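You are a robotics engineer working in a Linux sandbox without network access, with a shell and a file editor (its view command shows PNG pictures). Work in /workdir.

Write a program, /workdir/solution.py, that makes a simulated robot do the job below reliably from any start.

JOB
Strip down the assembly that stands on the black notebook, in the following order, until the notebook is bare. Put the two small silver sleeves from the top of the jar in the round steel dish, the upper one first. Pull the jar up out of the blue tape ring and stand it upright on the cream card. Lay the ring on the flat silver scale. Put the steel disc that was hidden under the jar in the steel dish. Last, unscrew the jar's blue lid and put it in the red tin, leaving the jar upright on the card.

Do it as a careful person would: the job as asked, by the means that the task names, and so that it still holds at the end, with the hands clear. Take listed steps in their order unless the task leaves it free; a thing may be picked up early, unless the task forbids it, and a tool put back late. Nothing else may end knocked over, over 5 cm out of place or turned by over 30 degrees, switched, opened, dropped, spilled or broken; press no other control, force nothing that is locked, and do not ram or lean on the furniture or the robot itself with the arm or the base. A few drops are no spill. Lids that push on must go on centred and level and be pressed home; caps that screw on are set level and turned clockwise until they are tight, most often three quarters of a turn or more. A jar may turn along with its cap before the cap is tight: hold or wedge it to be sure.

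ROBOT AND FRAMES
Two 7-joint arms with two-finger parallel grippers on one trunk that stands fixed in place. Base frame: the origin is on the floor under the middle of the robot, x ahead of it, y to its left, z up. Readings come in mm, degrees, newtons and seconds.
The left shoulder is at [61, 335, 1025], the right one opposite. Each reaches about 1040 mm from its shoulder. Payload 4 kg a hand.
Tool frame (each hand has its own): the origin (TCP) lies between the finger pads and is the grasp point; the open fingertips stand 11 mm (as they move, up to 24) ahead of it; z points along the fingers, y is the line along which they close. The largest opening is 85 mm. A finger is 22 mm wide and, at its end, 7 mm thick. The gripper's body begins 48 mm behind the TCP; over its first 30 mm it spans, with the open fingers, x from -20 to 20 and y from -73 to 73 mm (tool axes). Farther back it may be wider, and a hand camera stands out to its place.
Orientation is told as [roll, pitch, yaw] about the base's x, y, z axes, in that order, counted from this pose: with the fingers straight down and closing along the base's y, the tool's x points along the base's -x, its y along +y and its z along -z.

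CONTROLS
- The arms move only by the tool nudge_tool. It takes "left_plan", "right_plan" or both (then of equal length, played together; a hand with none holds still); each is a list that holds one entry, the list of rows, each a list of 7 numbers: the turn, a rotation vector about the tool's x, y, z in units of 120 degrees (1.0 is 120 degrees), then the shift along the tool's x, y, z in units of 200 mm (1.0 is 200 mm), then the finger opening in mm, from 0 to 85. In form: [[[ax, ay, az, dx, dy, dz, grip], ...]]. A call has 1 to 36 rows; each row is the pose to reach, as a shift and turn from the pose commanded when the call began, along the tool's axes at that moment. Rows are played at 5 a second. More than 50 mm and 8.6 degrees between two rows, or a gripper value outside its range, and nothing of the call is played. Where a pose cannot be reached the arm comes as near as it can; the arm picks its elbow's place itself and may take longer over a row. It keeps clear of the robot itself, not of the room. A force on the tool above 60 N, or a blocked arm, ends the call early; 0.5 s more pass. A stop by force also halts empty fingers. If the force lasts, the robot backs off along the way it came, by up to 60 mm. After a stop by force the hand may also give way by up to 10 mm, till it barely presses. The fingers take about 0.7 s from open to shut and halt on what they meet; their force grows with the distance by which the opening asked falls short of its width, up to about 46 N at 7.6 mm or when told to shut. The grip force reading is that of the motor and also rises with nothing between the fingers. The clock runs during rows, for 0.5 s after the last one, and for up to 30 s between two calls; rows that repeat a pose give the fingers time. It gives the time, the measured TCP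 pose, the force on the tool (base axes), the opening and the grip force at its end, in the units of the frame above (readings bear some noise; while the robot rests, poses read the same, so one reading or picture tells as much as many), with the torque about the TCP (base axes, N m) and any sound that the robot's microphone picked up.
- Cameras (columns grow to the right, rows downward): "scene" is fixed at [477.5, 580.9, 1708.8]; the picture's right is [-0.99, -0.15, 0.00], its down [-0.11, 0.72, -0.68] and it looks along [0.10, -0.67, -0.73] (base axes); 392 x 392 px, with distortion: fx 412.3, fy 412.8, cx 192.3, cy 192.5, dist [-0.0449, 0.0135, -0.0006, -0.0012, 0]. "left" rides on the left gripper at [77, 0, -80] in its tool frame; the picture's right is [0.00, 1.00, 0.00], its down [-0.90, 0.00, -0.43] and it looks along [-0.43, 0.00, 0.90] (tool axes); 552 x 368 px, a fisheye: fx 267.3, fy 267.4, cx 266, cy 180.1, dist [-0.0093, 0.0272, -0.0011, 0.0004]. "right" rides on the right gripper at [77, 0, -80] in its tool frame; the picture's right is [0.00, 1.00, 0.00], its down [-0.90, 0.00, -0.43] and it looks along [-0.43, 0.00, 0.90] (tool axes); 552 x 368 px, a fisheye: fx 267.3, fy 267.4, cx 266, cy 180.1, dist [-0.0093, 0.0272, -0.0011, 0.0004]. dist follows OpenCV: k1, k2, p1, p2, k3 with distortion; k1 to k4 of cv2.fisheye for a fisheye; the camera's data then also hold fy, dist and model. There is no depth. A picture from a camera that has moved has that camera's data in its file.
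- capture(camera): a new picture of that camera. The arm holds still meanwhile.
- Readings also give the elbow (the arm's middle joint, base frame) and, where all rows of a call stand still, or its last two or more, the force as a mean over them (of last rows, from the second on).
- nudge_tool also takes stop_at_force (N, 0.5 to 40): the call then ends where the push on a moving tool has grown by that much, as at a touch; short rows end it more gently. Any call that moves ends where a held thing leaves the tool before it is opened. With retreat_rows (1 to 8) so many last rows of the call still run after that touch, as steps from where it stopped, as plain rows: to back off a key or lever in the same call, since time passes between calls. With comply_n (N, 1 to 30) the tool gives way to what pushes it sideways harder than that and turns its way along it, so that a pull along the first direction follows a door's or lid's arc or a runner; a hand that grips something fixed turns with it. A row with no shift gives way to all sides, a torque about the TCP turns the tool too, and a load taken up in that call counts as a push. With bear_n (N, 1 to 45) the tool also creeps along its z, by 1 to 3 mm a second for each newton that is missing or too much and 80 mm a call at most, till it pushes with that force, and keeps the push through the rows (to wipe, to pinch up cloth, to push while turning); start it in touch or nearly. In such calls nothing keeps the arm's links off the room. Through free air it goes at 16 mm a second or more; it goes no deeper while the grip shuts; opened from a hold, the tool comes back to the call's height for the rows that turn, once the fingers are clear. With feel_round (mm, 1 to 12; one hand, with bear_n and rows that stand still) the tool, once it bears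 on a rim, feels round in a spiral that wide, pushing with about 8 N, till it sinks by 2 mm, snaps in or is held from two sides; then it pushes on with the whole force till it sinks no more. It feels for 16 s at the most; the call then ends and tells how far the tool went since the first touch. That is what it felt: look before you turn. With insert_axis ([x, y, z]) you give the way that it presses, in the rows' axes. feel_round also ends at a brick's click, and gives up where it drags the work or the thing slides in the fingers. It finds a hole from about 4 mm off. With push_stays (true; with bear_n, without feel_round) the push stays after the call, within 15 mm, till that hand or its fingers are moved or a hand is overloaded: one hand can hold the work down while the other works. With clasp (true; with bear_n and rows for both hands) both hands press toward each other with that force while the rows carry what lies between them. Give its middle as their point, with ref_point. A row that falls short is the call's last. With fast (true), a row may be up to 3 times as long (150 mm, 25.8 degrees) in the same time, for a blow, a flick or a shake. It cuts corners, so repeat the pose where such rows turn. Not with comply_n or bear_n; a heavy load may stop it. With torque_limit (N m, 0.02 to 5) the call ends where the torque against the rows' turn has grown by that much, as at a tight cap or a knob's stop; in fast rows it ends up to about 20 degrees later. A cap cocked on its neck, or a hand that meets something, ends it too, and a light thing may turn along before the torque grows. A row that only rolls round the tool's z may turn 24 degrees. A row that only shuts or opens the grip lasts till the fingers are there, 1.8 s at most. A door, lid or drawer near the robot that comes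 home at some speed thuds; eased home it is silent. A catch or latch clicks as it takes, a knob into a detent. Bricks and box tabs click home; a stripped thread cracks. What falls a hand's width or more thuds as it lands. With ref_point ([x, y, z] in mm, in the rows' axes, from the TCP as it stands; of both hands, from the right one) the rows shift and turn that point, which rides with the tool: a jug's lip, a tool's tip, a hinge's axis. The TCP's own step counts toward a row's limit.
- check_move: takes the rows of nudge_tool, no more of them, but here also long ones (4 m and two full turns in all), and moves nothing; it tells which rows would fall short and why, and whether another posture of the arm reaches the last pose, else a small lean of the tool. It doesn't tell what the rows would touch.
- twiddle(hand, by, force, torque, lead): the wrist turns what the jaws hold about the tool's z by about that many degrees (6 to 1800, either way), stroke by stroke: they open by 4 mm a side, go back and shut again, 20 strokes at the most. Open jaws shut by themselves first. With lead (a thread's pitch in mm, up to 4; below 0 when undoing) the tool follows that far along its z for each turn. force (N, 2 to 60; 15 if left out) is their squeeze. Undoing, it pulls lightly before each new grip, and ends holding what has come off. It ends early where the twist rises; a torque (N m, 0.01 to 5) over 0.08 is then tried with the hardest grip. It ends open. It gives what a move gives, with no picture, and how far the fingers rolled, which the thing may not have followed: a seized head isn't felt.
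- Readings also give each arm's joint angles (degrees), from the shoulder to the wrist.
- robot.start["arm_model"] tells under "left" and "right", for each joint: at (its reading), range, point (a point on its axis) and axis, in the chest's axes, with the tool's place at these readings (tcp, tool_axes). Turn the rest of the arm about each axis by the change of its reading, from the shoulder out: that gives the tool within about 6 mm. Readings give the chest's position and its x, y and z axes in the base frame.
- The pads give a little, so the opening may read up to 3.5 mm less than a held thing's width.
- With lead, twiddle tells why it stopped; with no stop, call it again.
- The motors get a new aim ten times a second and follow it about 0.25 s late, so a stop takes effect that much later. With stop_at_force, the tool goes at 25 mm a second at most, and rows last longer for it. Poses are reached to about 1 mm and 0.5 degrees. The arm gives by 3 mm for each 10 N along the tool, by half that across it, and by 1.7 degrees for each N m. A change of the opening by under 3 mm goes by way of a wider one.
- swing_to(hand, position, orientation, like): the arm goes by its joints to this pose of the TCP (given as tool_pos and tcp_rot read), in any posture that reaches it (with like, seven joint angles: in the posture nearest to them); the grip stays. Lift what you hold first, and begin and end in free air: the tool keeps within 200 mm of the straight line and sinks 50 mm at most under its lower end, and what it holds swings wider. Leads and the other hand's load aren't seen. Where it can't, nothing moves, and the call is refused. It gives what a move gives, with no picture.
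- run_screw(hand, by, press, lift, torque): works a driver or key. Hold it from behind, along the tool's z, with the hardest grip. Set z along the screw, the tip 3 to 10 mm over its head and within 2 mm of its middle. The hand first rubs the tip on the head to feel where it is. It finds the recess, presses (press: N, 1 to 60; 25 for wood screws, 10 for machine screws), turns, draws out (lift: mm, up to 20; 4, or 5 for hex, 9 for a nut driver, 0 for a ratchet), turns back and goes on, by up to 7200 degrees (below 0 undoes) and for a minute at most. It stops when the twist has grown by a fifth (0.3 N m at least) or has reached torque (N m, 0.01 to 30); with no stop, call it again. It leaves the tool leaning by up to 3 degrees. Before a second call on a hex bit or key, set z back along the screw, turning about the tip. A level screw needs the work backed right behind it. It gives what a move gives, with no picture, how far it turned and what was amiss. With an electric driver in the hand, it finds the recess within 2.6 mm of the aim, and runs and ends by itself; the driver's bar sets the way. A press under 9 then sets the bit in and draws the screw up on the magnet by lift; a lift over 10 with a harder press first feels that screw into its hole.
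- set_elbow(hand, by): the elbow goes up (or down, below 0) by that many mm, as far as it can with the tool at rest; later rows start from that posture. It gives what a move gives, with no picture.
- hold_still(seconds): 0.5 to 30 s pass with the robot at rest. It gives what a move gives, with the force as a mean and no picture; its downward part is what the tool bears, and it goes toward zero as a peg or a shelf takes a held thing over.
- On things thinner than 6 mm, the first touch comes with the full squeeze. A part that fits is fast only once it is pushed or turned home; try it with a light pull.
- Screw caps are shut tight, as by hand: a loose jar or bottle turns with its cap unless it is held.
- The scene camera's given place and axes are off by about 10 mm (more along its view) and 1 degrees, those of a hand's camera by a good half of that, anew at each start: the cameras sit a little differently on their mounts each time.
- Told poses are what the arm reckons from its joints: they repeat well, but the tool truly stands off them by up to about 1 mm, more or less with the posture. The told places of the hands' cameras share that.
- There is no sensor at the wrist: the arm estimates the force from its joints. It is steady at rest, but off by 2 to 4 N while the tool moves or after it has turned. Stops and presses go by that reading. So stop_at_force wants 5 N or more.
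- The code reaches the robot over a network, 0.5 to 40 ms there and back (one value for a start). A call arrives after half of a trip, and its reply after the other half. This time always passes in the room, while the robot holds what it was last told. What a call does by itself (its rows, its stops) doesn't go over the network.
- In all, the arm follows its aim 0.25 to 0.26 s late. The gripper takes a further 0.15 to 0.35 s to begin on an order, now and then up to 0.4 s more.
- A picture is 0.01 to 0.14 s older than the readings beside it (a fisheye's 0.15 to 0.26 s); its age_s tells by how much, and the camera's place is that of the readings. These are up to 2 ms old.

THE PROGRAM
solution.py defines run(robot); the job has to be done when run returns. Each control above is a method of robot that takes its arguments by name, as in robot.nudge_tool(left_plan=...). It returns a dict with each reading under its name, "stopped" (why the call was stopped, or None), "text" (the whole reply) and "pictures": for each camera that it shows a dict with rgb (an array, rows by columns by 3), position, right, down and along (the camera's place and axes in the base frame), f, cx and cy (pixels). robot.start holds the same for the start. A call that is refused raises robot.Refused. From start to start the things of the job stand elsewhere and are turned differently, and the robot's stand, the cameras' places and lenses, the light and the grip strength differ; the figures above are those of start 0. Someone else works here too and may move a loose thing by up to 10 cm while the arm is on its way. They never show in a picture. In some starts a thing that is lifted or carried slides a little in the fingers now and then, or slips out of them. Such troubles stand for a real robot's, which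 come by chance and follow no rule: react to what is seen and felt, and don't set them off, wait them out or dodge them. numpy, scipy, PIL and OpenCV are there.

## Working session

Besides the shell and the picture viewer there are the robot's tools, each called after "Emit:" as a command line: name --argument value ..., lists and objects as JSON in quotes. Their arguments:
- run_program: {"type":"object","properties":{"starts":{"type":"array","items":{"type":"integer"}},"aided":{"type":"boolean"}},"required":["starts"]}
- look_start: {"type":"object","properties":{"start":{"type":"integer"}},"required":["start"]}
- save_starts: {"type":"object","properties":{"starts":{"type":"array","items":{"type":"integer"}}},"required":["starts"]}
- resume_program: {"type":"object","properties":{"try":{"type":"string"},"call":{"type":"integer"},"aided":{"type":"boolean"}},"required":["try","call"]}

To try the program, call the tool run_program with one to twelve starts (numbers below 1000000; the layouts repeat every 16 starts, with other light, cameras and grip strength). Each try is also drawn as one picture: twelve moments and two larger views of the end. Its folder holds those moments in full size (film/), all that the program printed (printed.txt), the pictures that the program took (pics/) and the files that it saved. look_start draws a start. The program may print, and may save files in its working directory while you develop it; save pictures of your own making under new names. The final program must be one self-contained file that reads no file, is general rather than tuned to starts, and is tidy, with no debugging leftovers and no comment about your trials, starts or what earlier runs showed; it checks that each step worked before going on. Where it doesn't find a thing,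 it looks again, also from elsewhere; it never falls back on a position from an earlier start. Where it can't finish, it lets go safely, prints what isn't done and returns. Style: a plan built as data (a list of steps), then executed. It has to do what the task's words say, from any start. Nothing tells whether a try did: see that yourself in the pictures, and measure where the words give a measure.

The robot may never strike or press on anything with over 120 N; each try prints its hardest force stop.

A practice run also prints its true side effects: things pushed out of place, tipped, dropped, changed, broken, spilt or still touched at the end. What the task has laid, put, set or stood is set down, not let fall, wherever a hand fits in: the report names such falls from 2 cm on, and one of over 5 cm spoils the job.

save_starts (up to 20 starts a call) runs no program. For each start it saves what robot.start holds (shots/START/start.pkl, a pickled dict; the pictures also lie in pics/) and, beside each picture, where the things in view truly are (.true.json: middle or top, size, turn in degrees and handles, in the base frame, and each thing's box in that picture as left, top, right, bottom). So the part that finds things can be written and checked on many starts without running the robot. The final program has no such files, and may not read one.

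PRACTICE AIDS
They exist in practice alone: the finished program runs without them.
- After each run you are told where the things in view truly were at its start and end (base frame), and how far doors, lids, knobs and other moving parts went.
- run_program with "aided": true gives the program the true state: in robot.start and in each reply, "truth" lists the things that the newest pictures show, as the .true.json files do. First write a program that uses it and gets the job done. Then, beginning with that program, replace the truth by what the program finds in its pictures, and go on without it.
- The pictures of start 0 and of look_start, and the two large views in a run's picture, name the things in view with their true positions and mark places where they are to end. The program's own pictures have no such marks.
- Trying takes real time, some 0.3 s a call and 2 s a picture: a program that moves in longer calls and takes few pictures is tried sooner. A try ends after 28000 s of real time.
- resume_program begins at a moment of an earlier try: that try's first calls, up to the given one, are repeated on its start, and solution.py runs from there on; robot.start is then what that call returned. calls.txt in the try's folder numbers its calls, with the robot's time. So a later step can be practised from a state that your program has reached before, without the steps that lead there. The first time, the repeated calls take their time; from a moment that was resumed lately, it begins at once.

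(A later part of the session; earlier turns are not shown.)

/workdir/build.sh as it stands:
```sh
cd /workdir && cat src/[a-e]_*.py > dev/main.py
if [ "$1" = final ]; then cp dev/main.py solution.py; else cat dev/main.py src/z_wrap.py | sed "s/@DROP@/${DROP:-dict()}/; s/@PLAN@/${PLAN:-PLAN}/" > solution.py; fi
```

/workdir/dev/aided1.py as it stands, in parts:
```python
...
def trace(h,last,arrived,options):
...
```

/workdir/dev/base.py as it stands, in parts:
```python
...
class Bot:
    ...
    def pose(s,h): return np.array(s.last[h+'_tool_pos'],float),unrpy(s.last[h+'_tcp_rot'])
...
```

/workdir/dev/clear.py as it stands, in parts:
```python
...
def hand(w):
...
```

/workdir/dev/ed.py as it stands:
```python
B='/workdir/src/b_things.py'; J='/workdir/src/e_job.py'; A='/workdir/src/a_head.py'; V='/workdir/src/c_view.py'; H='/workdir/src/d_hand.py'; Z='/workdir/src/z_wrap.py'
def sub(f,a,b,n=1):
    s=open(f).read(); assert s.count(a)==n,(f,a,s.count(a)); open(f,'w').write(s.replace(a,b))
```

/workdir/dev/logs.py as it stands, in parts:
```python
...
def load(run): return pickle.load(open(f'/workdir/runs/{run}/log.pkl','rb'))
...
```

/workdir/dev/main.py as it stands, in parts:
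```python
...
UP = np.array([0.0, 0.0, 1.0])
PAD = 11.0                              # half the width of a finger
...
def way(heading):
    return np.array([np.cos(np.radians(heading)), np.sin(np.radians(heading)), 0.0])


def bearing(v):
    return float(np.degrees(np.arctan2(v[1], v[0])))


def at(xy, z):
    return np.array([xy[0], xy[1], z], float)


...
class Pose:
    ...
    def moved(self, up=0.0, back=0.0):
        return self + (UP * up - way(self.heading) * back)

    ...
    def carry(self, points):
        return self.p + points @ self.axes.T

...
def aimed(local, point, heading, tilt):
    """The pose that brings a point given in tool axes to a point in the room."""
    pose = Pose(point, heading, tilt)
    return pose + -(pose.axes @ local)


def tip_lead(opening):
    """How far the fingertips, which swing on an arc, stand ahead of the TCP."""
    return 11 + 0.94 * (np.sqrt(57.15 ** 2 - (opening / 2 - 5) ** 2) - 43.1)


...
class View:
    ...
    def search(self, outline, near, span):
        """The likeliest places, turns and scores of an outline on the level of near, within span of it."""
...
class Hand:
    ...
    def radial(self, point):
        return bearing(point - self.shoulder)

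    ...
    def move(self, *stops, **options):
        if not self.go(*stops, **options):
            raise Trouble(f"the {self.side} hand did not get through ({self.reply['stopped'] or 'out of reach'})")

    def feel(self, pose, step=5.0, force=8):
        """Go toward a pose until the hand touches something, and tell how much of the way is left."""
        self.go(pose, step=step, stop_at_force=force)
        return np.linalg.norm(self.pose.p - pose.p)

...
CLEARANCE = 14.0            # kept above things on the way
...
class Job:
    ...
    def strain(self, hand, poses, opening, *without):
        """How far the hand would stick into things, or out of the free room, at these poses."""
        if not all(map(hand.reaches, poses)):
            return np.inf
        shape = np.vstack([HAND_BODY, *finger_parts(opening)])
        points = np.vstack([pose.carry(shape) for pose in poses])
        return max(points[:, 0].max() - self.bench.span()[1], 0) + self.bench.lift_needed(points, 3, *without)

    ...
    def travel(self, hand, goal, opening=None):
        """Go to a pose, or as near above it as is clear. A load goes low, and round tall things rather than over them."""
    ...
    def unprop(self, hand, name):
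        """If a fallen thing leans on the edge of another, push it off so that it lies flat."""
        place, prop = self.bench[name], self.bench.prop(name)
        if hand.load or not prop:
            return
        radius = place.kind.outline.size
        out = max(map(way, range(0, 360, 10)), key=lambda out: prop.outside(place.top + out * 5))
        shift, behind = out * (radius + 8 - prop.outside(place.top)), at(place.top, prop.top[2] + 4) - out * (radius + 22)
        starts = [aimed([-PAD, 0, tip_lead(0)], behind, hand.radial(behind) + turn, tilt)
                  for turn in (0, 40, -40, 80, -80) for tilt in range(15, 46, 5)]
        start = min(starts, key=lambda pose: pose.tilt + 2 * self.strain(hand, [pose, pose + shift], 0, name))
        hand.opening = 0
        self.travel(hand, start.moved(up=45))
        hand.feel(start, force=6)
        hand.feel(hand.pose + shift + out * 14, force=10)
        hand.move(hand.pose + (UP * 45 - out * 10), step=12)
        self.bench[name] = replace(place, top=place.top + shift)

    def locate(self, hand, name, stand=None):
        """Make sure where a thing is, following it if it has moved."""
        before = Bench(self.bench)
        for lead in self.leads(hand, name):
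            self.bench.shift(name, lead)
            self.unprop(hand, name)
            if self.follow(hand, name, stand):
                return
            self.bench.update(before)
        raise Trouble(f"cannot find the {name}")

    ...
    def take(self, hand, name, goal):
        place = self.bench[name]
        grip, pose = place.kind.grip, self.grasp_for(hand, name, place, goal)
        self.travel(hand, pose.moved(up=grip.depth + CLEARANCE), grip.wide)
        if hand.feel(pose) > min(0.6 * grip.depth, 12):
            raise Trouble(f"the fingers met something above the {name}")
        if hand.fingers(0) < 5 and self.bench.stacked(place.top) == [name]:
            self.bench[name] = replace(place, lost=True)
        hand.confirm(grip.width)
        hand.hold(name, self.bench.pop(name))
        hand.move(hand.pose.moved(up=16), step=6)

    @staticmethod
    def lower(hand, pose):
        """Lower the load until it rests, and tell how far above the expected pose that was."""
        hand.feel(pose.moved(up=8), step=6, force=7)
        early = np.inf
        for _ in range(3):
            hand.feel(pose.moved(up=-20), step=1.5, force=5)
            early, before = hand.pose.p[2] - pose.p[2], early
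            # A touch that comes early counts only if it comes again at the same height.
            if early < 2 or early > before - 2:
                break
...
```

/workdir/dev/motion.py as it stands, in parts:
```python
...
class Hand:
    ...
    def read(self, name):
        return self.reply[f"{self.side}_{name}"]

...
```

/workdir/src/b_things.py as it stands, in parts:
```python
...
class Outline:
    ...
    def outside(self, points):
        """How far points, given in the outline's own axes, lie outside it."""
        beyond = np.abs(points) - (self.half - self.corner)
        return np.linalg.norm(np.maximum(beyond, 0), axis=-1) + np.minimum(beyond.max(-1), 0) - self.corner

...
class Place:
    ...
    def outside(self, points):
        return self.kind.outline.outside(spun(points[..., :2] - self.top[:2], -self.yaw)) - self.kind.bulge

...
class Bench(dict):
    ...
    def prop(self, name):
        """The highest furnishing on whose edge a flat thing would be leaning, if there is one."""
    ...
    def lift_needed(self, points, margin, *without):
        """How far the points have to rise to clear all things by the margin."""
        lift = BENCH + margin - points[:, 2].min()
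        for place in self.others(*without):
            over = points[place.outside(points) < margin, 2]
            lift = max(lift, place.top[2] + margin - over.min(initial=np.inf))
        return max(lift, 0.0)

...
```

```bash
cd /workdir && python3 - <<'E'
import sys; sys.path.insert(0,'dev')
from ed import *
s=open(J).read()
i=s.index("        radius = place.kind.outline.size\n        out = max(")
j=s.index("    def locate(self")
s=s[:i]+'''        radius, steep = place.kind.outline.size, max(prop.top[2] - place.top[2], 0)
        out = max(map(way, range(0, 360, 10)), key=lambda out: prop.outside(place.top + out * 5))
        shift = out * (radius + 8 + steep - prop.outside(place.top))
        behind, stroke = at(place.top, prop.top[2] + 4) - out * (radius + 22), shift + out * (14 + steep)
        starts = [aimed([-PAD, 0, tip_lead(0)], behind, hand.radial(behind) + turn, tilt)
                  for turn in (0, 40, -40, 80, -80) for tilt in range(15, 46, 5)]
        start = min(starts, key=lambda pose: pose.tilt + 2 * self.strain(hand, [pose, pose + stroke], 0, name))
        hand.opening = 0
        self.travel(hand, start.moved(up=45))
        hand.feel(start, force=6)
        hand.feel(hand.pose + stroke, force=10)
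        hand.move(hand.pose + (UP * 45 - out * 10), step=12)
        self.bench[name] = replace(place, top=place.top + shift)

'''+s[j:]
open(J,'w').write(s)
sub(J,'''        hand.move(hand.pose.moved(up=16), step=6)

''','''        hand.move(hand.pose.moved(up=16), step=6)
        self.sidestep(hand)

    def sidestep(self, hand):
        """Draw the load away from the jar if it is close beside it, so that it need not be carried over it."""
        jar, body = self.bench.get("jar"), hand.pose.carry(hand.load.body)
        if jar and body[:, 2].min() < jar.top[2] - 40 and (room := jar.outside(body).min()) < CLEARANCE + 4:
            shift = way(bearing(body.mean(0) - jar.top)) * (CLEARANCE + 8 - room)
            above = hand.pose.moved(up=self.bench.lift_needed(body + shift, 8, "jar"))
            hand.move(above, above + shift, step=8)

''')
E
cat dev/su.py; grep -h "TROUBLE" runs/0{14,15,16,17,18,19,20,21,22}_*/trace.txt | sed 's/^ *[0-9.]* //' | sort | uniq -c | sort -rn | head -20; grep -c DROP runs/0{14,15,16,17,18,19,20,21,22}_*/trace.txt | awk -F'[/_:]' '{a[$2]+=$NF} END {for (k in a) print k, a[k]}' | sort
```

```text
import sys,re,glob,numpy as np
for d in sorted(sum((glob.glob(f'/workdir/runs/{a}*') for a in sys.argv[1:]),[])):
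    try: L=open(d+'/trace.txt').read().split('\n')
    except Exception: continue
    low=[];big=[];odd=[];lw=[];mt=[];lid=''
    for l in L:
        m=re.search(r'SIGHT (\d+) ([a-z ]+) (\[.*?\]) q([\d.]+) moved([\d.]+) err(None|\[.*?\])',l)
        if m:
            n=m[2].replace(' sleeve',''); 
            if float(m[4])<0.6: low.append(f'{n}#{m[1]}:{m[4]}')
            if m[6]!='None':
                e=np.array(m[6].strip('[]').split(),float)
                if np.hypot(*e[:2])>2.2 or abs(e[2])>2: big.append(f'{n}#{m[1]}:{e.tolist()}')
            if float(m[5])>5: odd.append(f'moved {n}#{m[1]}:{m[5]}')
            if n=='lid': lid=f'lid q{m[4]} {m[6]}'
        elif 'LOWER' in l: lw.append(l.split()[-1])
        elif 'MOUNT' in l: mt.append(l.split(']',1)[1].strip())
        elif re.search('NONE|SEEK|SOUGHT|TROUBLE|SHORT|TEXT|MOVED|CRASH|UNPROP|DROP|SWING',l): odd.append(re.sub(r'\s+',' ',l.strip())[:230])
    print('==',d.split('/')[-1],*mt,'| lower',*lw,'|',lid)
    if low: print('   low',*low[:14])
    if big: print('   big',*big[:10])
    for o in odd[:14]: print('   ',o)
     34 TROUBLE Trouble('cannot find the ring')
     18 TROUBLE Trouble('cannot find the jar')
     17 TROUBLE Trouble('the ring slipped out of the fingers')
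     14 TROUBLE Trouble('cannot find the lid')
     12 TROUBLE Trouble('the disc slipped out of the fingers')
      8 TROUBLE Trouble('the upper sleeve slipped out of the fingers')
      8 TROUBLE Trouble('the lower sleeve slipped out of the fingers')
      7 TROUBLE Trouble('the left hand did not get through (out of reach)')
      7 TROUBLE Trouble('the jar slipped out of the fingers')
      6 TROUBLE Trouble('the lid slipped out of the fingers')
      4 TROUBLE Trouble('the ring is not in its place')
      3 TROUBLE Trouble('the left hand closed to 0 mm, not 44 mm')
      3 TROUBLE Trouble('the left hand closed to 0 mm, not 22 mm')
      2 TROUBLE Trouble('the fingers met something above the upper sleeve')
      2 TROUBLE Trouble('the fingers met something above the lid')
      1 TROUBLE Trouble('the right hand did not get through (out of reach)')
      1 TROUBLE Trouble('something is in the way of the ring')
014 0
015 15
016 10
018 9
020 0
021 16
022 0grep: runs/017_*/trace.txt: No such file or directory
grep: runs/019_*/trace.txt: No such file or directory
grep: runs/017_*/trace.txt: No such file or directory
grep: runs/019_*/trace.txt: No such file or directory
```

```bash
cd /workdir && DROP="{'ring':3,'lid':2}" sh build.sh && python3 -c "import solution"
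```

```text
(no output)
```

Emit:
run_program --starts '[131,133,136,137,138,139]' --aided true

```text
start 131: the program ran to its end; ended at 564 s after 321 calls; force stops 0; side effects: none; picture: runs/024_start131/film.png
truly, at the start (base frame, mm): aluminium spacer middle [670.0, 11.0, 1046.0], turned -90.0 degrees; steel dish middle [779.0, 303.0, 918.0], turned -29.0 degrees; aluminium spacer middle [670.0, 11.0, 1026.0], turned -90.0 degrees; sample jar middle [670.0, 11.0, 969.0], turned -90.0 degrees; route card middle [643.0, -136.0, 900.0], turned -11.0 degrees; masking tape middle [670.0, 11.0, 925.0], turned -90.0 degrees; parts scale pan top [688.0, -349.0, 918.0], turned -90.0 degrees; steel disc middle [670.0, 11.0, 919.0], turned -90.0 degrees; reject tin middle [788.0, -153.0, 918.0], turned 122.0 degrees; parts scale tare button middle [584.0, -404.0, 919.0], slid to -0.0 (shut 0.0, open 2.0); jar lid middle [670.0, 11.0, 1009.0], turned -90.0 degrees; parts scale middle [670.0, -349.0, 909.0], turned -90.0 degrees; notebook middle [670.0, 11.0, 906.0], turned -90.0 degrees
truly, at the end (base frame, mm): aluminium spacer middle [758.0, 324.0, 914.0], turned -58.0 degrees; steel dish middle [775.0, 305.0, 918.0], turned -30.0 degrees; aluminium spacer middle [749.0, 301.0, 914.0], turned -115.0 degrees; sample jar middle [642.0, -137.0, 944.0], turned -91.0 degrees; route card middle [643.0, -136.0, 900.0], turned -11.0 degrees; masking tape middle [686.0, -348.0, 930.0], turned 113.0 degrees; parts scale pan top [688.0, -349.0, 918.0], turned -90.0 degrees; steel disc middle [786.0, 300.0, 910.0], turned -82.0 degrees; reject tin middle [788.0, -153.0, 918.0], turned 122.0 degrees; parts scale tare button middle [584.0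, -404.0, 919.0], slid to -0.0 (shut 0.0, open 2.0); parts scale middle [670.0, -349.0, 909.0], turned -90.0 degrees; vee block middle [790.0, 511.0, 914.0], turned -90.0 degrees; orange switch cable middle [913.0, -554.0, 1069.0]; aluminium tag middle [775.0, 611.0, 901.0], turned -93.0 degrees; jar lid middle [788.0, -154.0, 911.0], turned -87.0 degrees; sample stand middle [900.0, 511.0, 912.0], turned -90.0 degrees
truly, parts that move: parts scale tare button slides from 0 (shut) to 2 (open) mm: -0 at the start, -0 to -0 on the way, -0 at the end
While trying to lay the ring on the scale: the ring slipped out of the fingers
While trying to lay the ring on the scale: the ring slipped out of the fingers
While trying to lay the ring on the scale: the ring slipped out of the fingers
While trying to put the lid in the tin: the lid slipped out of the fingers
While trying to put the lid in the tin: the lid slipped out of the fingers
The job is done.

start 133: the program ran to its end; ended at 562 s after 337 calls; force stops 0; side effects: none; picture: runs/024_start133/film.png
truly, at the start (base frame, mm): aluminium spacer middle [670.0, 175.0, 1046.0], turned -90.0 degrees; steel dish middle [813.0, 540.0, 918.0], turned 148.0 degrees; aluminium spacer middle [670.0, 175.0, 1026.0], turned -90.0 degrees; sample jar middle [670.0, 175.0, 969.0], turned -90.0 degrees; route card middle [542.0, 4.0, 900.0], turned 108.0 degrees; masking tape middle [670.0, 175.0, 925.0], turned -90.0 degrees; parts scale pan top [688.0, -185.0, 918.0], turned -90.0 degrees; steel disc middle [670.0, 175.0, 919.0], turned -90.0 degrees; reject tin middle [723.0, -5.0, 918.0], turned 5.0 degrees; jar lid middle [670.0, 175.0, 1009.0], turned -90.0 degrees; parts scale tare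 button middle [584.0, -240.0, 919.0], slid to -0.0 (shut 0.0, open 2.0)
truly, at the end (base frame, mm): aluminium spacer middle [791.0, 522.0, 914.0], turned -60.0 degrees; steel dish middle [809.0, 540.0, 918.0], turned 148.0 degrees; aluminium spacer middle [783.0, 545.0, 914.0], turned -31.0 degrees; sample jar middle [540.0, 4.0, 944.0], turned -91.0 degrees; route card middle [540.0, 5.0, 900.0], turned 106.0 degrees; masking tape middle [684.0, -184.0, 930.0], turned -107.0 degrees; parts scale pan top [688.0, -185.0, 918.0], turned -90.0 degrees; steel disc middle [819.0, 544.0, 910.0], turned -58.0 degrees; reject tin middle [727.0, -1.0, 918.0], turned 0.0 degrees; parts scale tare button middle [584.0, -240.0, 919.0], slid to -0.0 (shut 0.0, open 2.0); orange switch cable middle [913.0, -454.0, 1069.0]; parts scale middle [670.0, -185.0, 909.0], turned -90.0 degrees; notebook middle [670.0, 175.0, 906.0], turned -90.0 degrees; start button middle [795.0, -662.0, 962.0], slid to -0.0 (shut 0.0, open 4.0); vee block middle [790.0, 675.0, 914.0], turned -90.0 degrees; focus button middle [795.0, -720.0, 962.0], slid to -0.0 (shut 0.0, open 4.0)
truly, parts that move: parts scale tare button slides from 0 (shut) to 2 (open) mm: -0 at the start, -0 to -0 on the way, -0 at the end; start button slides from 0 (shut) to 4 (open) mm: -0 at the start, -0 to -0 on the way, -0 at the end; focus button slides from 0 (shut) to 4 (open) mm: -0 at the start, -0 to -0 on the way, -0 at the end; laser switch turns from 0 (shut) to 90 (open) degrees: 90 at the start, 90 to 90 on the way, 90 at the end
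While trying to lay the ring on the scale: the ring slipped out of the fingers
While trying to lay the ring on the scale: the ring slipped out of the fingers
While trying to lay the ring on the scale: the ring slipped out of the fingers
While trying to put the lid in the tin: the lid slipped out of the fingers
The job is done.

start 136: the program ran to its end; ended at 564 s after 335 calls; force stops 0; side effects: none; picture: runs/024_start136/film.png
truly, at the start (base frame, mm): aluminium spacer middle [604.0, 100.0, 1046.0], turned -90.0 degrees; steel dish middle [781.0, 427.0, 918.0], turned 28.0 degrees; aluminium spacer middle [604.0, 100.0, 1026.0], turned -90.0 degrees; sample jar middle [604.0, 100.0, 969.0], turned -90.0 degrees; route card middle [564.0, -68.0, 900.0], turned 34.0 degrees; masking tape middle [604.0, 100.0, 925.0], turned -90.0 degrees; parts scale pan top [622.0, -260.0, 918.0], turned -90.0 degrees; steel disc middle [604.0, 100.0, 919.0], turned -90.0 degrees; reject tin middle [731.0, -48.0, 918.0], turned -164.0 degrees; jar lid middle [604.0, 100.0, 1009.0], turned -90.0 degrees; parts scale tare button middle [518.0, -315.0, 919.0], slid to -0.0 (shut 0.0, open 2.0); parts scale middle [604.0, -260.0, 909.0], turned -90.0 degrees; notebook middle [604.0, 100.0, 906.0], turned -90.0 degrees
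truly, at the end (base frame, mm): aluminium spacer middle [760.0, 407.0, 914.0], turned -59.0 degrees; steel dish middle [778.0, 425.0, 918.0], turned 28.0 degrees; aluminium spacer middle [753.0, 430.0, 914.0], turned -21.0 degrees; sample jar middle [560.0, -61.0, 944.0], turned -88.0 degrees; route card middle [559.0, -61.0, 900.0], turned 40.0 degrees; masking tape middle [618.0, -259.0, 930.0], turned 148.0 degrees; parts scale pan top [622.0, -260.0, 918.0], turned -90.0 degrees; steel disc middle [788.0, 428.0, 910.0], turned -50.0 degrees; reject tin middle [731.0, -48.0, 918.0], turned -164.0 degrees; parts scale tare button middle [518.0, -315.0, 919.0], slid to -0.0 (shut 0.0, open 2.0); parts scale middle [604.0, -260.0, 909.0], turned -90.0 degrees; vee block middle [724.0, 600.0, 914.0], turned -90.0 degrees; orange switch cable middle [913.0, -504.0, 1069.0]; notebook middle [604.0, 100.0, 906.0], turned -90.0 degrees; sample stand middle [834.0, 600.0, 912.0], turned -90.0 degrees; aluminium tag middle [709.0, 700.0, 901.0], turned -93.0 degrees
truly, parts that move: parts scale tare button slides from 0 (shut) to 2 (open) mm: -0 at the start, -0 to -0 on the way, -0 at the end; start button slides from 0 (shut) to 4 (open) mm: -0 at the start, -0 to -0 on the way, -0 at the end
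While trying to lay the ring on the scale: the ring slipped out of the fingers
While trying to lay the ring on the scale: the ring slipped out of the fingers
While trying to lay the ring on the scale: the ring slipped out of the fingers
While trying to put the lid in the tin: the lid slipped out of the fingers
While trying to put the lid in the tin: the lid slipped out of the fingers
The job is done.

start 137: the program ran to its end; ended at 548 s after 324 calls; force stops 0; side effects: none; picture: runs/024_start137/film.png
truly, at the start (base frame, mm): aluminium spacer middle [709.0, 50.0, 1046.0], turned -90.0 degrees; steel dish middle [588.0, 226.0, 918.0], turned 43.0 degrees; aluminium spacer middle [709.0, 50.0, 1026.0], turned -90.0 degrees; sample jar middle [709.0, 50.0, 969.0], turned -90.0 degrees; route card middle [546.0, -167.0, 900.0], turned -88.0 degrees; masking tape middle [709.0, 50.0, 925.0], turned -90.0 degrees; parts scale pan top [727.0, -310.0, 918.0], turned -90.0 degrees; steel disc middle [709.0, 50.0, 919.0], turned -90.0 degrees; reject tin middle [726.0, -136.0, 918.0], turned 54.0 degrees; parts scale tare button middle [623.0, -365.0, 919.0], slid to -0.0 (shut 0.0, open 2.0); jar lid middle [709.0, 50.0, 1009.0], turned -90.0 degrees
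truly, at the end (base frame, mm): aluminium spacer middle [562.0, 219.0, 914.0], turned -86.0 degrees; steel dish middle [587.0, 226.0, 918.0], turned 43.0 degrees; aluminium spacer middle [567.0, 243.0, 914.0], turned -51.0 degrees; sample jar middle [517.0, -170.0, 944.0], turned -104.0 degrees; route card middle [515.0, -170.0, 900.0], turned -94.0 degrees; masking tape middle [725.0, -308.0, 930.0], turned -153.0 degrees; parts scale pan top [727.0, -310.0, 918.0], turned -90.0 degrees; steel disc middle [599.0, 224.0, 910.0], turned -79.0 degrees; reject tin middle [726.0, -134.0, 918.0], turned 53.0 degrees; parts scale tare button middle [623.0, -365.0, 919.0], slid to -0.0 (shut 0.0, open 2.0); parts scale middle [709.0, -310.0, 909.0], turned -90.0 degrees; orange switch cable middle [913.0, -554.0, 1069.0]; vee block middle [829.0, 550.0, 914.0], turned -90.0 degrees; jar lid middle [726.0, -134.0, 911.0], turned 0.0 degrees; notebook middle [709.0, 50.0, 906.0], turned -90.0 degrees
truly, parts that move: parts scale tare button slides from 0 (shut) to 2 (open) mm: -0 at the start, -0 to -0 on the way, -0 at the end
While trying to lay the ring on the scale: the ring slipped out of the fingers
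While trying to lay the ring on the scale: the ring slipped out of the fingers
While trying to lay the ring on the scale: the ring slipped out of the fingers
While trying to put the lid in the tin: the lid slipped out of the fingers
The job is done.

start 138: the program ran to its end; ended at 533 s after 318 calls; force stops 0; side effects: none; picture: runs/024_start138/film.png
truly, at the start (base frame, mm): aluminium spacer middle [608.0, 100.0, 1046.0], turned -90.0 degrees; steel dish middle [625.0, 460.0, 918.0], turned 51.0 degrees; aluminium spacer middle [608.0, 100.0, 1026.0], turned -90.0 degrees; sample jar middle [608.0, 100.0, 969.0], turned -90.0 degrees; route card middle [578.0, -71.0, 900.0], turned 46.0 degrees; masking tape middle [608.0, 100.0, 925.0], turned -90.0 degrees; parts scale pan top [626.0, -260.0, 918.0], turned -90.0 degrees; steel disc middle [608.0, 100.0, 919.0], turned -90.0 degrees; reject tin middle [801.0, -63.0, 918.0], turned 16.0 degrees; jar lid middle [608.0, 100.0, 1009.0], turned -90.0 degrees; parts scale tare button middle [522.0, -315.0, 919.0], slid to -0.0 (shut 0.0, open 2.0); parts scale middle [608.0, -260.0, 909.0], turned -90.0 degrees; notebook middle [608.0, 100.0, 906.0], turned -90.0 degrees
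truly, at the end (base frame, mm): aluminium spacer middle [604.0, 442.0, 914.0], turned -63.0 degrees; steel dish middle [623.0, 459.0, 918.0], turned 51.0 degrees; aluminium spacer middle [598.0, 466.0, 914.0], turned -26.0 degrees; sample jar middle [574.0, -71.0, 944.0], turned -108.0 degrees; route card middle [575.0, -70.0, 900.0], turned 47.0 degrees; masking tape middle [621.0, -259.0, 930.0], turned -126.0 degrees; parts scale pan top [626.0, -260.0, 918.0], turned -90.0 degrees; steel disc middle [635.0, 462.0, 910.0], turned -54.0 degrees; reject tin middle [806.0, -66.0, 918.0], turned 17.0 degrees; parts scale tare button middle [522.0, -315.0, 919.0], slid to -0.0 (shut 0.0, open 2.0); parts scale middle [608.0, -260.0, 909.0], turned -90.0 degrees; vee block middle [728.0, 600.0, 914.0], turned -90.0 degrees; orange switch cable middle [913.0, -504.0, 1069.0]; notebook middle [608.0, 100.0, 906.0], turned -90.0 degrees; sample stand middle [838.0, 600.0, 912.0], turned -90.0 degrees; aluminium tag middle [713.0, 700.0, 901.0], turned -93.0 degrees
truly, parts that move: parts scale tare button slides from 0 (shut) to 2 (open) mm: -0 at the start, -0 to -0 on the way, -0 at the end; start button slides from 0 (shut) to 4 (open) mm: -0 at the start, -0 to -0 on the way, -0 at the end
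While trying to lay the ring on the scale: the ring slipped out of the fingers
While trying to lay the ring on the scale: the ring slipped out of the fingers
While trying to lay the ring on the scale: the ring slipped out of the fingers
While trying to put the lid in the tin: the lid slipped out of the fingers
The job is done.

start 139: the program ran to its end; ended at 485 s after 284 calls; force stops 0; side effects: reject tin was pushed out of place; masking tape was let fall 5 cm into its place; picture: runs/024_start139/film.png
truly, at the start (base frame, mm): aluminium spacer middle [672.0, 150.0, 1046.0], turned -90.0 degrees; steel dish middle [851.0, 203.0, 918.0], turned -113.0 degrees; aluminium spacer middle [672.0, 150.0, 1026.0], turned -90.0 degrees; sample jar middle [672.0, 150.0, 969.0], turned -90.0 degrees; route card middle [608.0, -16.0, 900.0], turned -165.0 degrees; masking tape middle [672.0, 150.0, 925.0], turned -90.0 degrees; parts scale pan top [690.0, -210.0, 918.0], turned -90.0 degrees; steel disc middle [672.0, 150.0, 919.0], turned -90.0 degrees; reject tin middle [842.0, 42.0, 918.0], turned 12.0 degrees; jar lid middle [672.0, 150.0, 1009.0], turned -90.0 degrees; parts scale tare button middle [586.0, -265.0, 919.0], slid to -0.0 (shut 0.0, open 2.0); notebook middle [672.0, 150.0, 906.0], turned -90.0 degrees; parts scale middle [672.0, -210.0, 909.0], turned -90.0 degrees
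truly, at the end (base frame, mm): aluminium spacer middle [829.0, 222.0, 914.0], turned -80.0 degrees; steel dish middle [848.0, 204.0, 918.0], turned -113.0 degrees; aluminium spacer middle [823.0, 198.0, 914.0], turned -115.0 degrees; sample jar middle [607.0, -17.0, 944.0], turned -99.0 degrees; route card middle [608.0, -16.0, 900.0], turned -165.0 degrees; masking tape middle [684.0, -209.0, 930.0], turned -153.0 degrees; parts scale pan top [690.0, -210.0, 918.0], turned -90.0 degrees; steel disc middle [859.0, 200.0, 910.0], turned -90.0 degrees; reject tin middle [825.0, -37.0, 918.0], turned 3.0 degrees; parts scale tare button middle [586.0, -265.0, 919.0], slid to -0.0 (shut 0.0, open 2.0); parts scale middle [672.0, -210.0, 909.0], turned -90.0 degrees; notebook middle [672.0, 150.0, 906.0], turned -90.0 degrees; orange switch cable middle [963.0, -454.0, 1069.0]; vee block middle [792.0, 650.0, 914.0], turned -90.0 degrees; start button middle [845.0, -662.0, 962.0], slid to -0.0 (shut 0.0, open 4.0); focus button middle [845.0, -720.0, 962.0], slid to -0.0 (shut 0.0, open 4.0)
truly, parts that move: parts scale tare button slides from 0 (shut) to 2 (open) mm: -0 at the start, -0 to -0 on the way, -0 at the end; start button slides from 0 (shut) to 4 (open) mm: -0 at the start, -0 to -0 on the way, -0 at the end; focus button slides from 0 (shut) to 4 (open) mm: -0 at the start, -0 to -0 on the way, -0 at the end
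While trying to lay the ring on the scale: the ring slipped out of the fingers
While trying to lay the ring on the scale: the ring slipped out of the fingers
While trying to put the lid in the tin: the lid slipped out of the fingers
The job is done.
```

```bash
cd /workdir && grep -E "DROP|UNPROP|TROUBLE|SEEK|MOVED|touch" runs/024_start139/trace.txt | awk '$1>225' | cut -c1-230; for s in 131 133 136 137 138; do echo == $s;  grep -E "UNPROP|SEEK .* lid" runs/024_start$s/trace.txt | cut -c1-200; done
```

```text
 230.0 #135 r n19 [603.4 -19.4 936.8] h30 t24 o0 -> [603.8, -19.5, 957.2] F[-1.1, -0.9, -0.6] w63.3 q[37, 31, 12, 86, -12, 39, 10] touch stopped in row 9 (right hand): the force on the tool changed by as much as was asked; the 
 247.3 DROP ring 10 [688.  30. 983.]
 252.3 TROUBLE Trouble('the ring slipped out of the fingers')
 257.4 SEEK 32 ring 2.4s [([709, 12, 925], 0.91, False), ([709, 12, 925], 0.91, False), ([708, -5, 925], 0.6, False)] true [([710.0, 13.0, 913.0], 0)]
 257.4 UNPROP ring [709.  12. 925.]
 281.6 DROP ring 11 [ 640. -155. 1008.]
 286.7 TROUBLE Trouble('the ring slipped out of the fingers')
 291.0 SEEK 34 ring 2.8s [([653, -179, 943], 0.9, False), ([653, -179, 943], 0.9, False), ([654, -180, 925], 0.0, False)] true [([654.0, -178.0, 930.0], 0)]
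 315.1 #186 r n19 [ 671.2 -165.6  927.6] h11 t20 o0 -> [670.8, -165.7, 948.6] F[-2.0, 0.2, -0.5] w18.0 q[25, 35, 16, 80, -11, 46, 4] touch stopped in row 10 (right hand): the force on the tool changed by as much as was asked; the
 345.8 #207 l n19 [847.8 203.8 909.7] h-16 t30 o0 -> [848.3, 203.6, 929.3] F[0.7, 0.1, 0.8] w43.5 q[15, 54, 20, 51, -28, 48, 22] touch stopped in row 10 (left hand): the force on the tool changed by as much as was asked; the 
 426.8 #250 l n5 [606.2  -8.1 944.8] h-87 t72 o0 -> [606.4, -8.4, 949.2] F[0.2, 0.4, 0.5] w62.4 q[-13, 57, -31, 87, -64, 52, 131] touch stopped in row 5 (left hand): the force on the tool changed by as much as was asked; the c
 434.0 DROP lid 11 [790.  17. 990.]
 438.9 TROUBLE Trouble('the lid slipped out of the fingers')
 444.7 MOVED reject tin [842.  42. 918.] [826. -37. 918.]
 444.7 SEEK 44 lid 2.5s [([724, -5, 915], 0.96, False), ([724, -5, 915], 0.96, False), ([725, -10, 915], 0.66, False)] true [([726.0, -2.0, 907.0], 180)]
== 131
 258.1 UNPROP ring [ 754. -186.  925.]
 297.2 UNPROP ring [ 709. -236.  925.]
 483.1 SEEK 47 lid 2.3s [([683, -179, 915], 0.87, False), ([683, -179, 915], 0.87, False), ([680, -178, 915], 0.0, False)] true [([683.0, -180.0, 908.0], 180)]
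 512.5 SEEK 49 lid 2.4s [([738, -177, 915], 0.0, False)] true [([737.0, -177.0, 928.0], 115)]
 512.5 UNPROP lid [ 738. -177.  915.]
== 133
 262.0 UNPROP ring [628. -17. 925.]
 298.0 UNPROP ring [649. -85. 925.]
 331.2 UNPROP ring [636. -49. 925.]
 497.4 SEEK 50 lid 2.5s [([630, -62, 915], 0.96, False), ([630, -62, 915], 0.96, False), ([630, -65, 915], 0.0, False)] true [([629.0, -59.0, 907.0], 180)]
== 136
 276.3 UNPROP ring [ 658. -132.  925.]
 307.2 UNPROP ring [ 618. -135.  925.]
 472.7 SEEK 47 lid 2.6s [([622, -101, 915], 0.96, False), ([622, -101, 915], 0.96, False), ([622, -103, 915], 0.0, False)] true [([622.0, -100.0, 907.0], 180)]
 494.9 SEEK 49 lid 2.2s [([682, -76, 915], 0.0, False)] true [([681.0, -76.0, 927.0], 121)]
 494.9 UNPROP lid [682. -76. 915.]
== 137
 256.1 UNPROP ring [ 682. -144.  925.]
 293.8 UNPROP ring [ 645. -170.  925.]
 484.5 SEEK 48 lid 2.4s [([617, -170, 915], 0.97, False), ([617, -170, 915], 0.97, False), ([617, -169, 915], 0.0, False)] true [([617.0, -170.0, 907.0], 180)]
== 138
 256.7 UNPROP ring [ 669. -140.  925.]
 286.7 UNPROP ring [ 645. -149.  925.]
 474.2 SEEK 47 lid 2.4s [([732, -81, 915], 0.88, False), ([732, -81, 915], 0.88, False), ([728, -83, 915], 0.0, False)] true [([734.0, -79.0, 907.0], 0)]
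```

View /workdir/runs/024_start139/film.png

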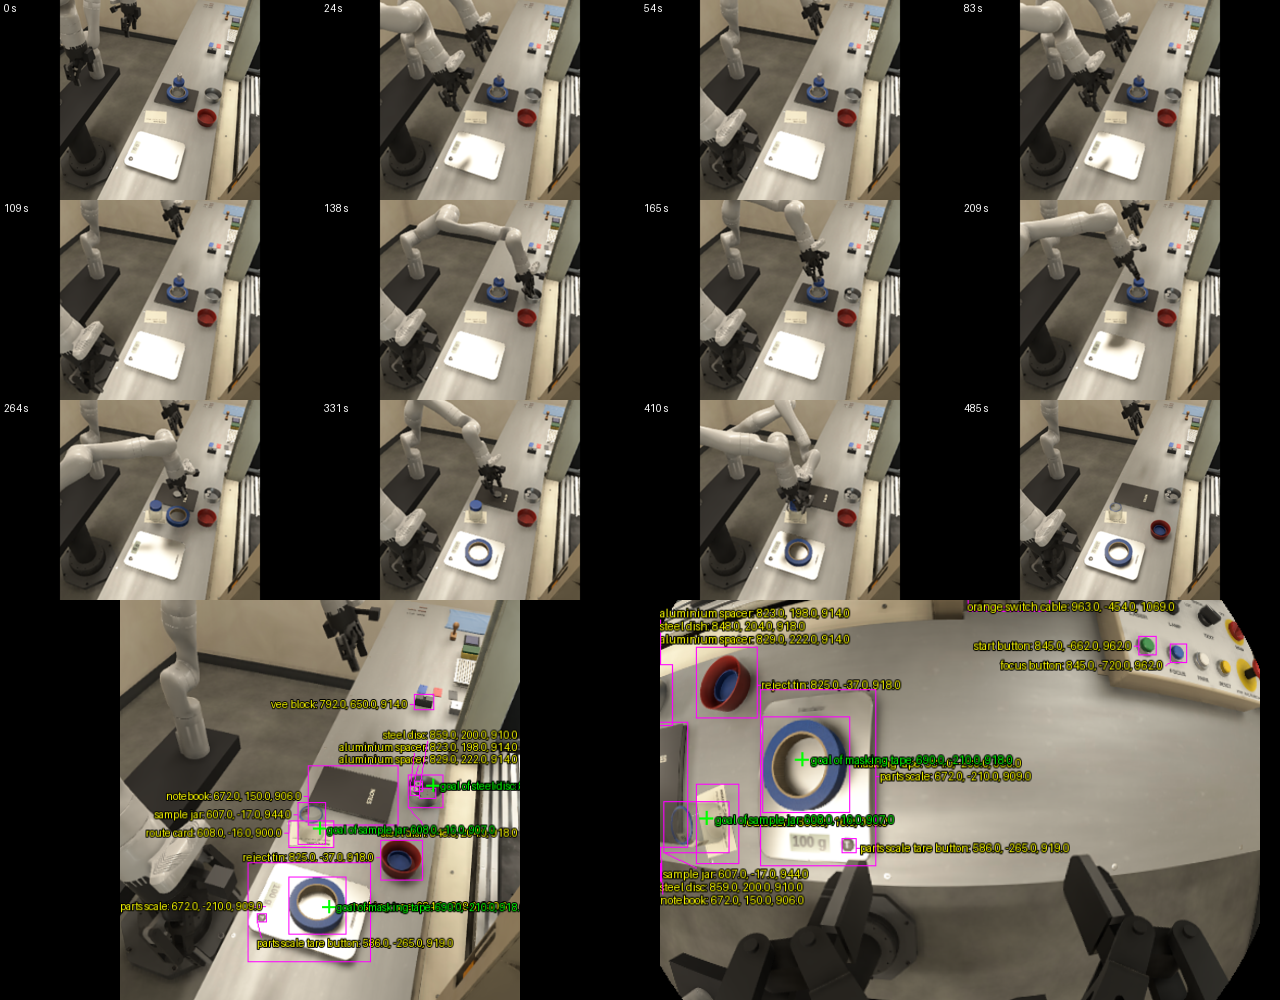

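```bash
cd /workdir && awk '$1>405 && $1<460' runs/024_start139/trace.txt | cut -c1-190; python3 - <<'E'
import re,glob,numpy as np
for f in sorted(glob.glob('/workdir/runs/0*/trace.txt')):
    for l in open(f):
        m=re.search(r'MOVED (.*?) \[(.*?)\] \[(.*?)\]',l)
        if m:
            d=np.array(m[3].split(),float)-np.array(m[2].split(),float)
            if np.linalg.norm(d)>25: print(f.split('/')[-2],l.strip(),np.linalg.norm(d).round())
E
```

```text
 405.6 #239 r n13 [ 609.3  -20.2 1003.2] h138 t12 o0 -> [609.3, -20.3, 1004.1] F[0.0, 0.4, 2.9] w54.0 q[19, 55, -20, 29, 5, 101, 107] 
 406.7 #240 r n2 [ 609.3  -20.2 1003.2] h138 t12 o64 -> [609.0, -19.9, 1003.0] F[-4.4, 1.2, -2.0] w63.9 q[19, 55, -20, 30, 5, 100, 107] 
 409.8 #241 r n13 [ 603.4  -20.4 1003.2] h48 t12 o64 -> [603.2, -20.2, 1002.5] F[-0.1, 2.2, -0.1] w63.9 q[28, 37, 1, 63, -5, 69, 22] 
 411.6 #242 r n2 [ 603.4  -20.4 1003.2] h48 t12 o0 -> [603.6, -20.3, 1002.6] F[0.1, 0.8, -0.5] w53.7 q[28, 37, 1, 63, -5, 69, 21] 
 414.7 #243 r n13 [ 609.3  -20.2 1003.9] h138 t12 o0 -> [609.0, -20.2, 1003.5] F[-3.9, 2.0, -1.5] w53.7 q[20, 55, -19, 29, 4, 100, 107] 
 416.0 #244 r n2 [ 609.3  -20.2 1003.9] h138 t12 o64 -> [609.2, -20.3, 1003.6] F[-6.1, 1.1, -1.4] w64.8 q[20, 55, -19, 29, 4, 100, 107] 
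 419.1 #245 r n13 [ 603.4  -20.4 1003.9] h48 t12 o64 -> [602.9, -20.0, 1004.5] F[-2.5, 3.1, -0.5] w64.8 q[27, 37, -1, 62, -4, 70, 20] 
 420.5 #246 r n3 [ 600.8  -23.3 1006.1] h48 t34 o64 -> [600.9, -22.4, 1005.8] F[-1.7, 2.1, -1.6] w64.8 q[22, 25, -2, 92, -24, 33, 41] 
 422.3 #247 r n2 [ 600.8  -23.3 1006.1] h48 t34 o0 -> [600.9, -23.3, 1006.1] F[-0.2, 2.8, -0.8] w54.0 q[22, 25, -2, 92, -24, 33, 42] 
 424.2 #248 r n7 [ 600.8  -23.3 1020.1] h48 t34 o0 -> [600.7, -23.9, 1020.5] F[-0.3, -1.3, -0.2] w54.0 q[22, 24, -1, 91, -23, 36, 40] 
 425.3 #249 r n3 [ 590.6  -34.4 1035.1] h48 t34 o0 -> [590.7, -34.8, 1035.0] F[-0.9, 0.9, 0.3] w54.0 q[21, 22, -1, 92, -23, 37, 40] 
 426.8 #250 l n5 [606.2  -8.1 944.8] h-87 t72 o0 -> [606.4, -8.4, 949.2] F[0.2, 0.4, 0.5] w62.4 q[-13, 57, -31, 87, -64, 52, 131] touch stopped in row 5 (left hand): the force on the tool ch
 428.2 #251 l n2 [606.4  -8.4 949.2] h-87 t72 o85 -> [606.4, -8.4, 949.2] F[0.0, 0.4, -0.1] w85.2 q[-13, 57, -31, 87, -64, 52, 131] 
 430.2 #252 l n7 [603.   63.1 973. ] h-87 t72 o85 -> [603.1, 63.1, 973.4] F[-0.8, 0.7, -0.5] w85.2 q[-20, 54, -30, 88, -60, 60, 129] 
 434.0 #253 l n16 [ 600.  400. 1150.] h0 t27 o85 -> [600.4, 399.7, 1151.8] F[1.1, 0.7, -0.1] w85.2 q[8, 13, 24, 79, -13, 63, 17] 
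 434.0 STEP put the lid in the tin
 434.0 DROP lid 11 [790.  17. 990.]
 438.9 #255 r n3 [789.4  16.5 988.9] h26 t34 o0 -> [789.4, 16.5, 988.8] F[0.9, -0.2, 1.4] w0.0 q[31, 50, 15, 50, -17, 47, 9] SHORT None
 438.9 TROUBLE Trouble('the lid slipped out of the fingers')
 440.8 #256 r n6 [ 789.4   16.5 1048.9] h26 t34 o0 -> [790.2, 16.0, 1049.0] F[0.0, -0.4, -0.1] w0.0 q[30, 49, 16, 40, -16, 57, 7] 
 443.7 #257 r n12 [ 600. -150. 1150.] h0 t27 o85 -> [600.4, -150.3, 1150.6] F[-0.5, 0.4, -0.3] w85.2 q[45, 18, 30, 74, -1, 65, -17] 
 444.7 MOVED reject tin [842.  42. 918.] [826. -37. 918.]
 444.7 SEEK 44 lid 2.5s [([724, -5, 915], 0.96, False), ([724, -5, 915], 0.96, False), ([725, -10, 915], 0.66, False)] true [([726.0, -2.0, 907.0], 180)]
 449.7 #260 r n10 [692.9 -20.9 974.5] h26 t25 o85 -> [693.6, -20.8, 974.4] F[-0.9, -2.6, 0.3] w85.2 q[34, 41, 16, 67, -15, 49, 10] 
 450.7 SIGHT 45 lid [726.1  -3.1 915. ] q0.91 moved3.4 err[ 0.1 -1.1  0. ] 
 453.3 #263 r n5 [720.1  -8.5 947.8] h42 t34 o64 -> [719.9, -8.6, 947.1] F[0.1, -0.9, 1.8] w64.5 q[22, 42, 1, 73, -22, 34, 35] 
 455.6 #264 r n5 [720.1  -8.5 925.8] h42 t34 o64 -> [720.0, -8.4, 926.6] F[-0.6, 1.2, -1.3] w64.5 q[21, 44, 0, 74, -22, 31, 36] 
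 457.4 #265 r n2 [720.1  -8.5 925.8] h42 t34 o0 -> [720.2, -8.4, 926.9] F[-1.1, 1.4, 2.3] w53.1 q[21, 44, 0, 74, -23, 31, 37] 
 458.5 #266 r n3 [720.1  -8.5 941.8] h42 t34 o0 -> [720.0, -8.6, 942.2] F[0.2, 0.1, -0.8] w53.1 q[21, 43, 1, 73, -22, 33, 36] 
015_start81 128.7 MOVED steel dish [765. 391. 918.] [750. 485. 918.] 95.0
021_start114 257.5 MOVED route card [603.   8. 900.] [587. -16. 900.] 29.0
021_start116 255.0 MOVED route card [525. -60. 900.] [ 503. -111.  900.] 56.0
023_start136 299.5 MOVED route card [564. -68. 900.] [546. -48. 900.] 27.0
024_start137 274.4 MOVED route card [ 546. -167.  900.] [ 521. -170.  900.] 25.0
024_start139 444.7 MOVED reject tin [842.  42. 918.] [826. -37. 918.] 81.0
```

```bash
cd /workdir && ls runs/024_start139 runs/015_start81; cat runs/015_start81/printed.txt | head; awk '$1>112 && $1<145' runs/015_start81/trace.txt | cut -c1-170; sed -n 250,262p runs/024_start139/calls.txt | cut -c1-200; ls runs/024_start139/film; awk '$1>458' runs/024_start139/trace.txt | cut -c1-170
```

```text
runs/015_start81:
calls.txt
film
film.png
log.pkl
pics
printed.txt
solution.py
trace.txt

runs/024_start139:
calls.txt
film
film.png
log.pkl
pics
printed.txt
solution.py
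trace.txt
While trying to put the upper sleeve in the dish: the upper sleeve slipped out of the fingers
While trying to put the upper sleeve in the dish: the upper sleeve slipped out of the fingers
While trying to put the lower sleeve in the dish: the lower sleeve slipped out of the fingers
While trying to put the lower sleeve in the dish: the lower sleeve slipped out of the fingers
The job is done.
 112.3 #66 l n13 [ 595.5  114.5 1115.5] h-22 t25 o85 -> [595.8, 113.5, 1114.8] F[-2.4, 0.0, 1.3] w85.0 q[45, 20, 34, 78, -16, 61, 13] 
 113.3 SIGHT 20 upper sleeve [ 627.1  100.9 1056. ] q0.97 moved0.5 err[0.1 0.9 0. ] 
 115.1 #69 l n4 [ 622.5  102.8 1093.4] h-22 t12 o50 -> [622.8, 103.1, 1093.5] F[-2.8, -2.4, 1.7] w50.4 q[36, 34, 31, 55, -19, 83, 11] 
 116.8 #70 l n6 [ 622.5  102.8 1067.4] h-22 t12 o50 -> [622.4, 102.2, 1067.0] F[0.9, 1.4, 0.3] w50.4 q[37, 34, 30, 60, -19, 78, 12] 
 118.3 #71 l n2 [ 622.5  102.8 1067.4] h-22 t12 o0 -> [622.6, 103.3, 1067.3] F[0.4, 1.3, 0.2] w22.0 q[37, 34, 30, 60, -19, 78, 12] 
 119.5 #72 l n3 [ 622.5  102.8 1083.4] h-22 t12 o0 -> [622.6, 103.3, 1084.4] F[0.4, 2.0, 0.2] w22.0 q[36, 34, 30, 57, -19, 81, 11] 
 119.5 DROP upper sleeve 11 [715. 338. 995.]
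 124.0 #74 l n3 [736.7 390.1 995. ] h5 t12 o0 -> [736.7, 389.9, 995.0] F[1.5, 2.2, 0.4] w0.0 q[7, 48, 33, 49, -26, 77, 13] SHORT None
 124.0 TROUBLE Trouble('the upper sleeve slipped out of the fingers')
 125.5 #75 l n5 [ 736.7  390.1 1055. ] h5 t12 o0 -> [735.8, 390.2, 1054.5] F[1.7, -0.3, -1.1] w0.0 q[5, 47, 35, 38, -27, 87, 10] 
 127.7 #76 l n8 [ 600.  420. 1130.] h0 t27 o85 -> [599.2, 419.0, 1130.5] F[0.5, 1.2, -0.1] w84.7 q[14, 14, 36, 83, -19, 60, 25] 
 128.7 MOVED steel dish [765. 391. 918.] [750. 485. 918.]
 128.7 SEEK 21 upper sleeve 35.7s [([719, 333, 920], 0.78, False), ([853, 389, 922], 0.69, True), ([718, 332, 922], 0.46, True)] true [([719.0, 331.0, 910.0], 0), ([627.0
250 426.8 s nudge_tool
251 428.2 s nudge_tool
252 430.2 s nudge_tool
253 434.0 s nudge_tool
254 437.8 s nudge_tool
255 438.9 s nudge_tool
256 440.8 s nudge_tool
257 443.7 s nudge_tool
258 444.7 s hold_still
259 444.7 s capture
260 449.7 s nudge_tool
261 450.7 s hold_still
262 450.7 s capture
00_0s.png
01_24s.png
02_54s.png
03_83s.png
04_109s.png
05_138s.png
06_165s.png
07_209s.png
08_264s.png
09_331s.png
10_410s.png
11_485s.png
 458.5 #266 r n3 [720.1  -8.5 941.8] h42 t34 o0 -> [720.0, -8.6, 942.2] F[0.2, 0.1, -0.8] w53.1 q[21, 43, 1, 73, -22, 33, 36] 
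 460.1 #267 r n5 [789.8  16.7 989.8] h26 t34 o0 -> [790.3, 17.2, 989.4] F[0.0, 0.6, -1.5] w53.1 q[31, 50, 16, 49, -17, 48, 9] 
 461.1 SIGHT 46 tin [825.4 -37.6 935. ] q0.88 moved81.2 err[-0.6 -0.6  0. ] 
 462.9 #270 r n5 [771.3 -58.7 989.8] h21 t34 o0 -> [770.5, -58.7, 990.0] F[-0.1, 0.6, -1.7] w53.1 q[29, 43, 17, 65, -20, 40, 13] 
 463.9 SIGHT 47 tin [825.2 -37.7 935. ] q0.94 moved0.2 err[-0.8 -0.7  0. ] 
 465.5 #273 r n4 [817.7 -40.6 974.8] h21 t34 o0 -> [817.9, -41.0, 975.3] F[0.4, 0.6, -1.7] w53.1 q[27, 51, 18, 50, -20, 46, 10] 
 467.8 #274 r n9 [817.7 -40.6 948.3] h21 t34 o0 -> [817.9, -40.6, 948.2] F[-1.9, 0.2, -0.6] w53.1 q[27, 52, 17, 53, -20, 42, 11] 
 469.9 #275 r n2 [817.7 -40.6 948.3] h21 t34 o58 -> [817.9, -40.6, 948.7] F[-1.3, 0.1, 1.6] w57.6 q[27, 52, 16, 53, -20, 42, 12] 
 471.4 #276 r n5 [817.7 -40.6 952.3] h21 t34 o44 -> [817.3, -40.4, 951.4] F[-0.3, -1.1, 0.7] w44.1 q[27, 52, 17, 53, -20, 42, 11] 
 472.5 #277 r n3 [817.7 -40.6 977.3] h21 t34 o44 -> [817.3, -40.7, 976.8] F[-0.1, -0.8, 0.0] w43.5 q[27, 51, 17, 50, -19, 46, 10] 
 474.8 #278 r n4 [793.1 -50.2 978.5] h21 t25 o85 -> [793.7, -50.8, 977.8] F[-1.1, -0.4, 0.4] w85.2 q[26, 54, 18, 39, -18, 63, 7] 
 475.8 SIGHT 48 tin [824.1 -37.6 935. ] q0.95 moved1.1 err[-0.9 -0.6  0. ] 
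 475.8 SIGHT 48 lid [823.  -39.3 919. ] q0.90 moved2.0 err[-2.  -1.3  0. ] 
 475.8 STEP leave the jar upright on the card
 478.7 #281 r n10 [ 576.5  -34.7 1047.8] h30 t25 o85 -> [576.0, -34.3, 1047.2] F[-0.6, -1.3, 0.4] w85.2 q[42, 23, 18, 84, -11, 50, 9] 
 479.7 SIGHT 49 card [607.3 -16.7 900.3] q0.91 moved0.3 err[-0.7 -0.7  0.3] 
 479.7 SIGHT 49 jar [605.8 -16.8 988.3] q0.93 moved0.7 err[-1.2  0.2  0.3] 
 479.7 STEP draw the hands back
 484.5 #284 r n15 [ 600. -400. 1150.] h0 t27 o85 -> [600.0, -399.9, 1149.2] F[-0.7, -0.2, -0.5] w85.2 q[14, 13, 32, 80, -16, 63, 20] 
```

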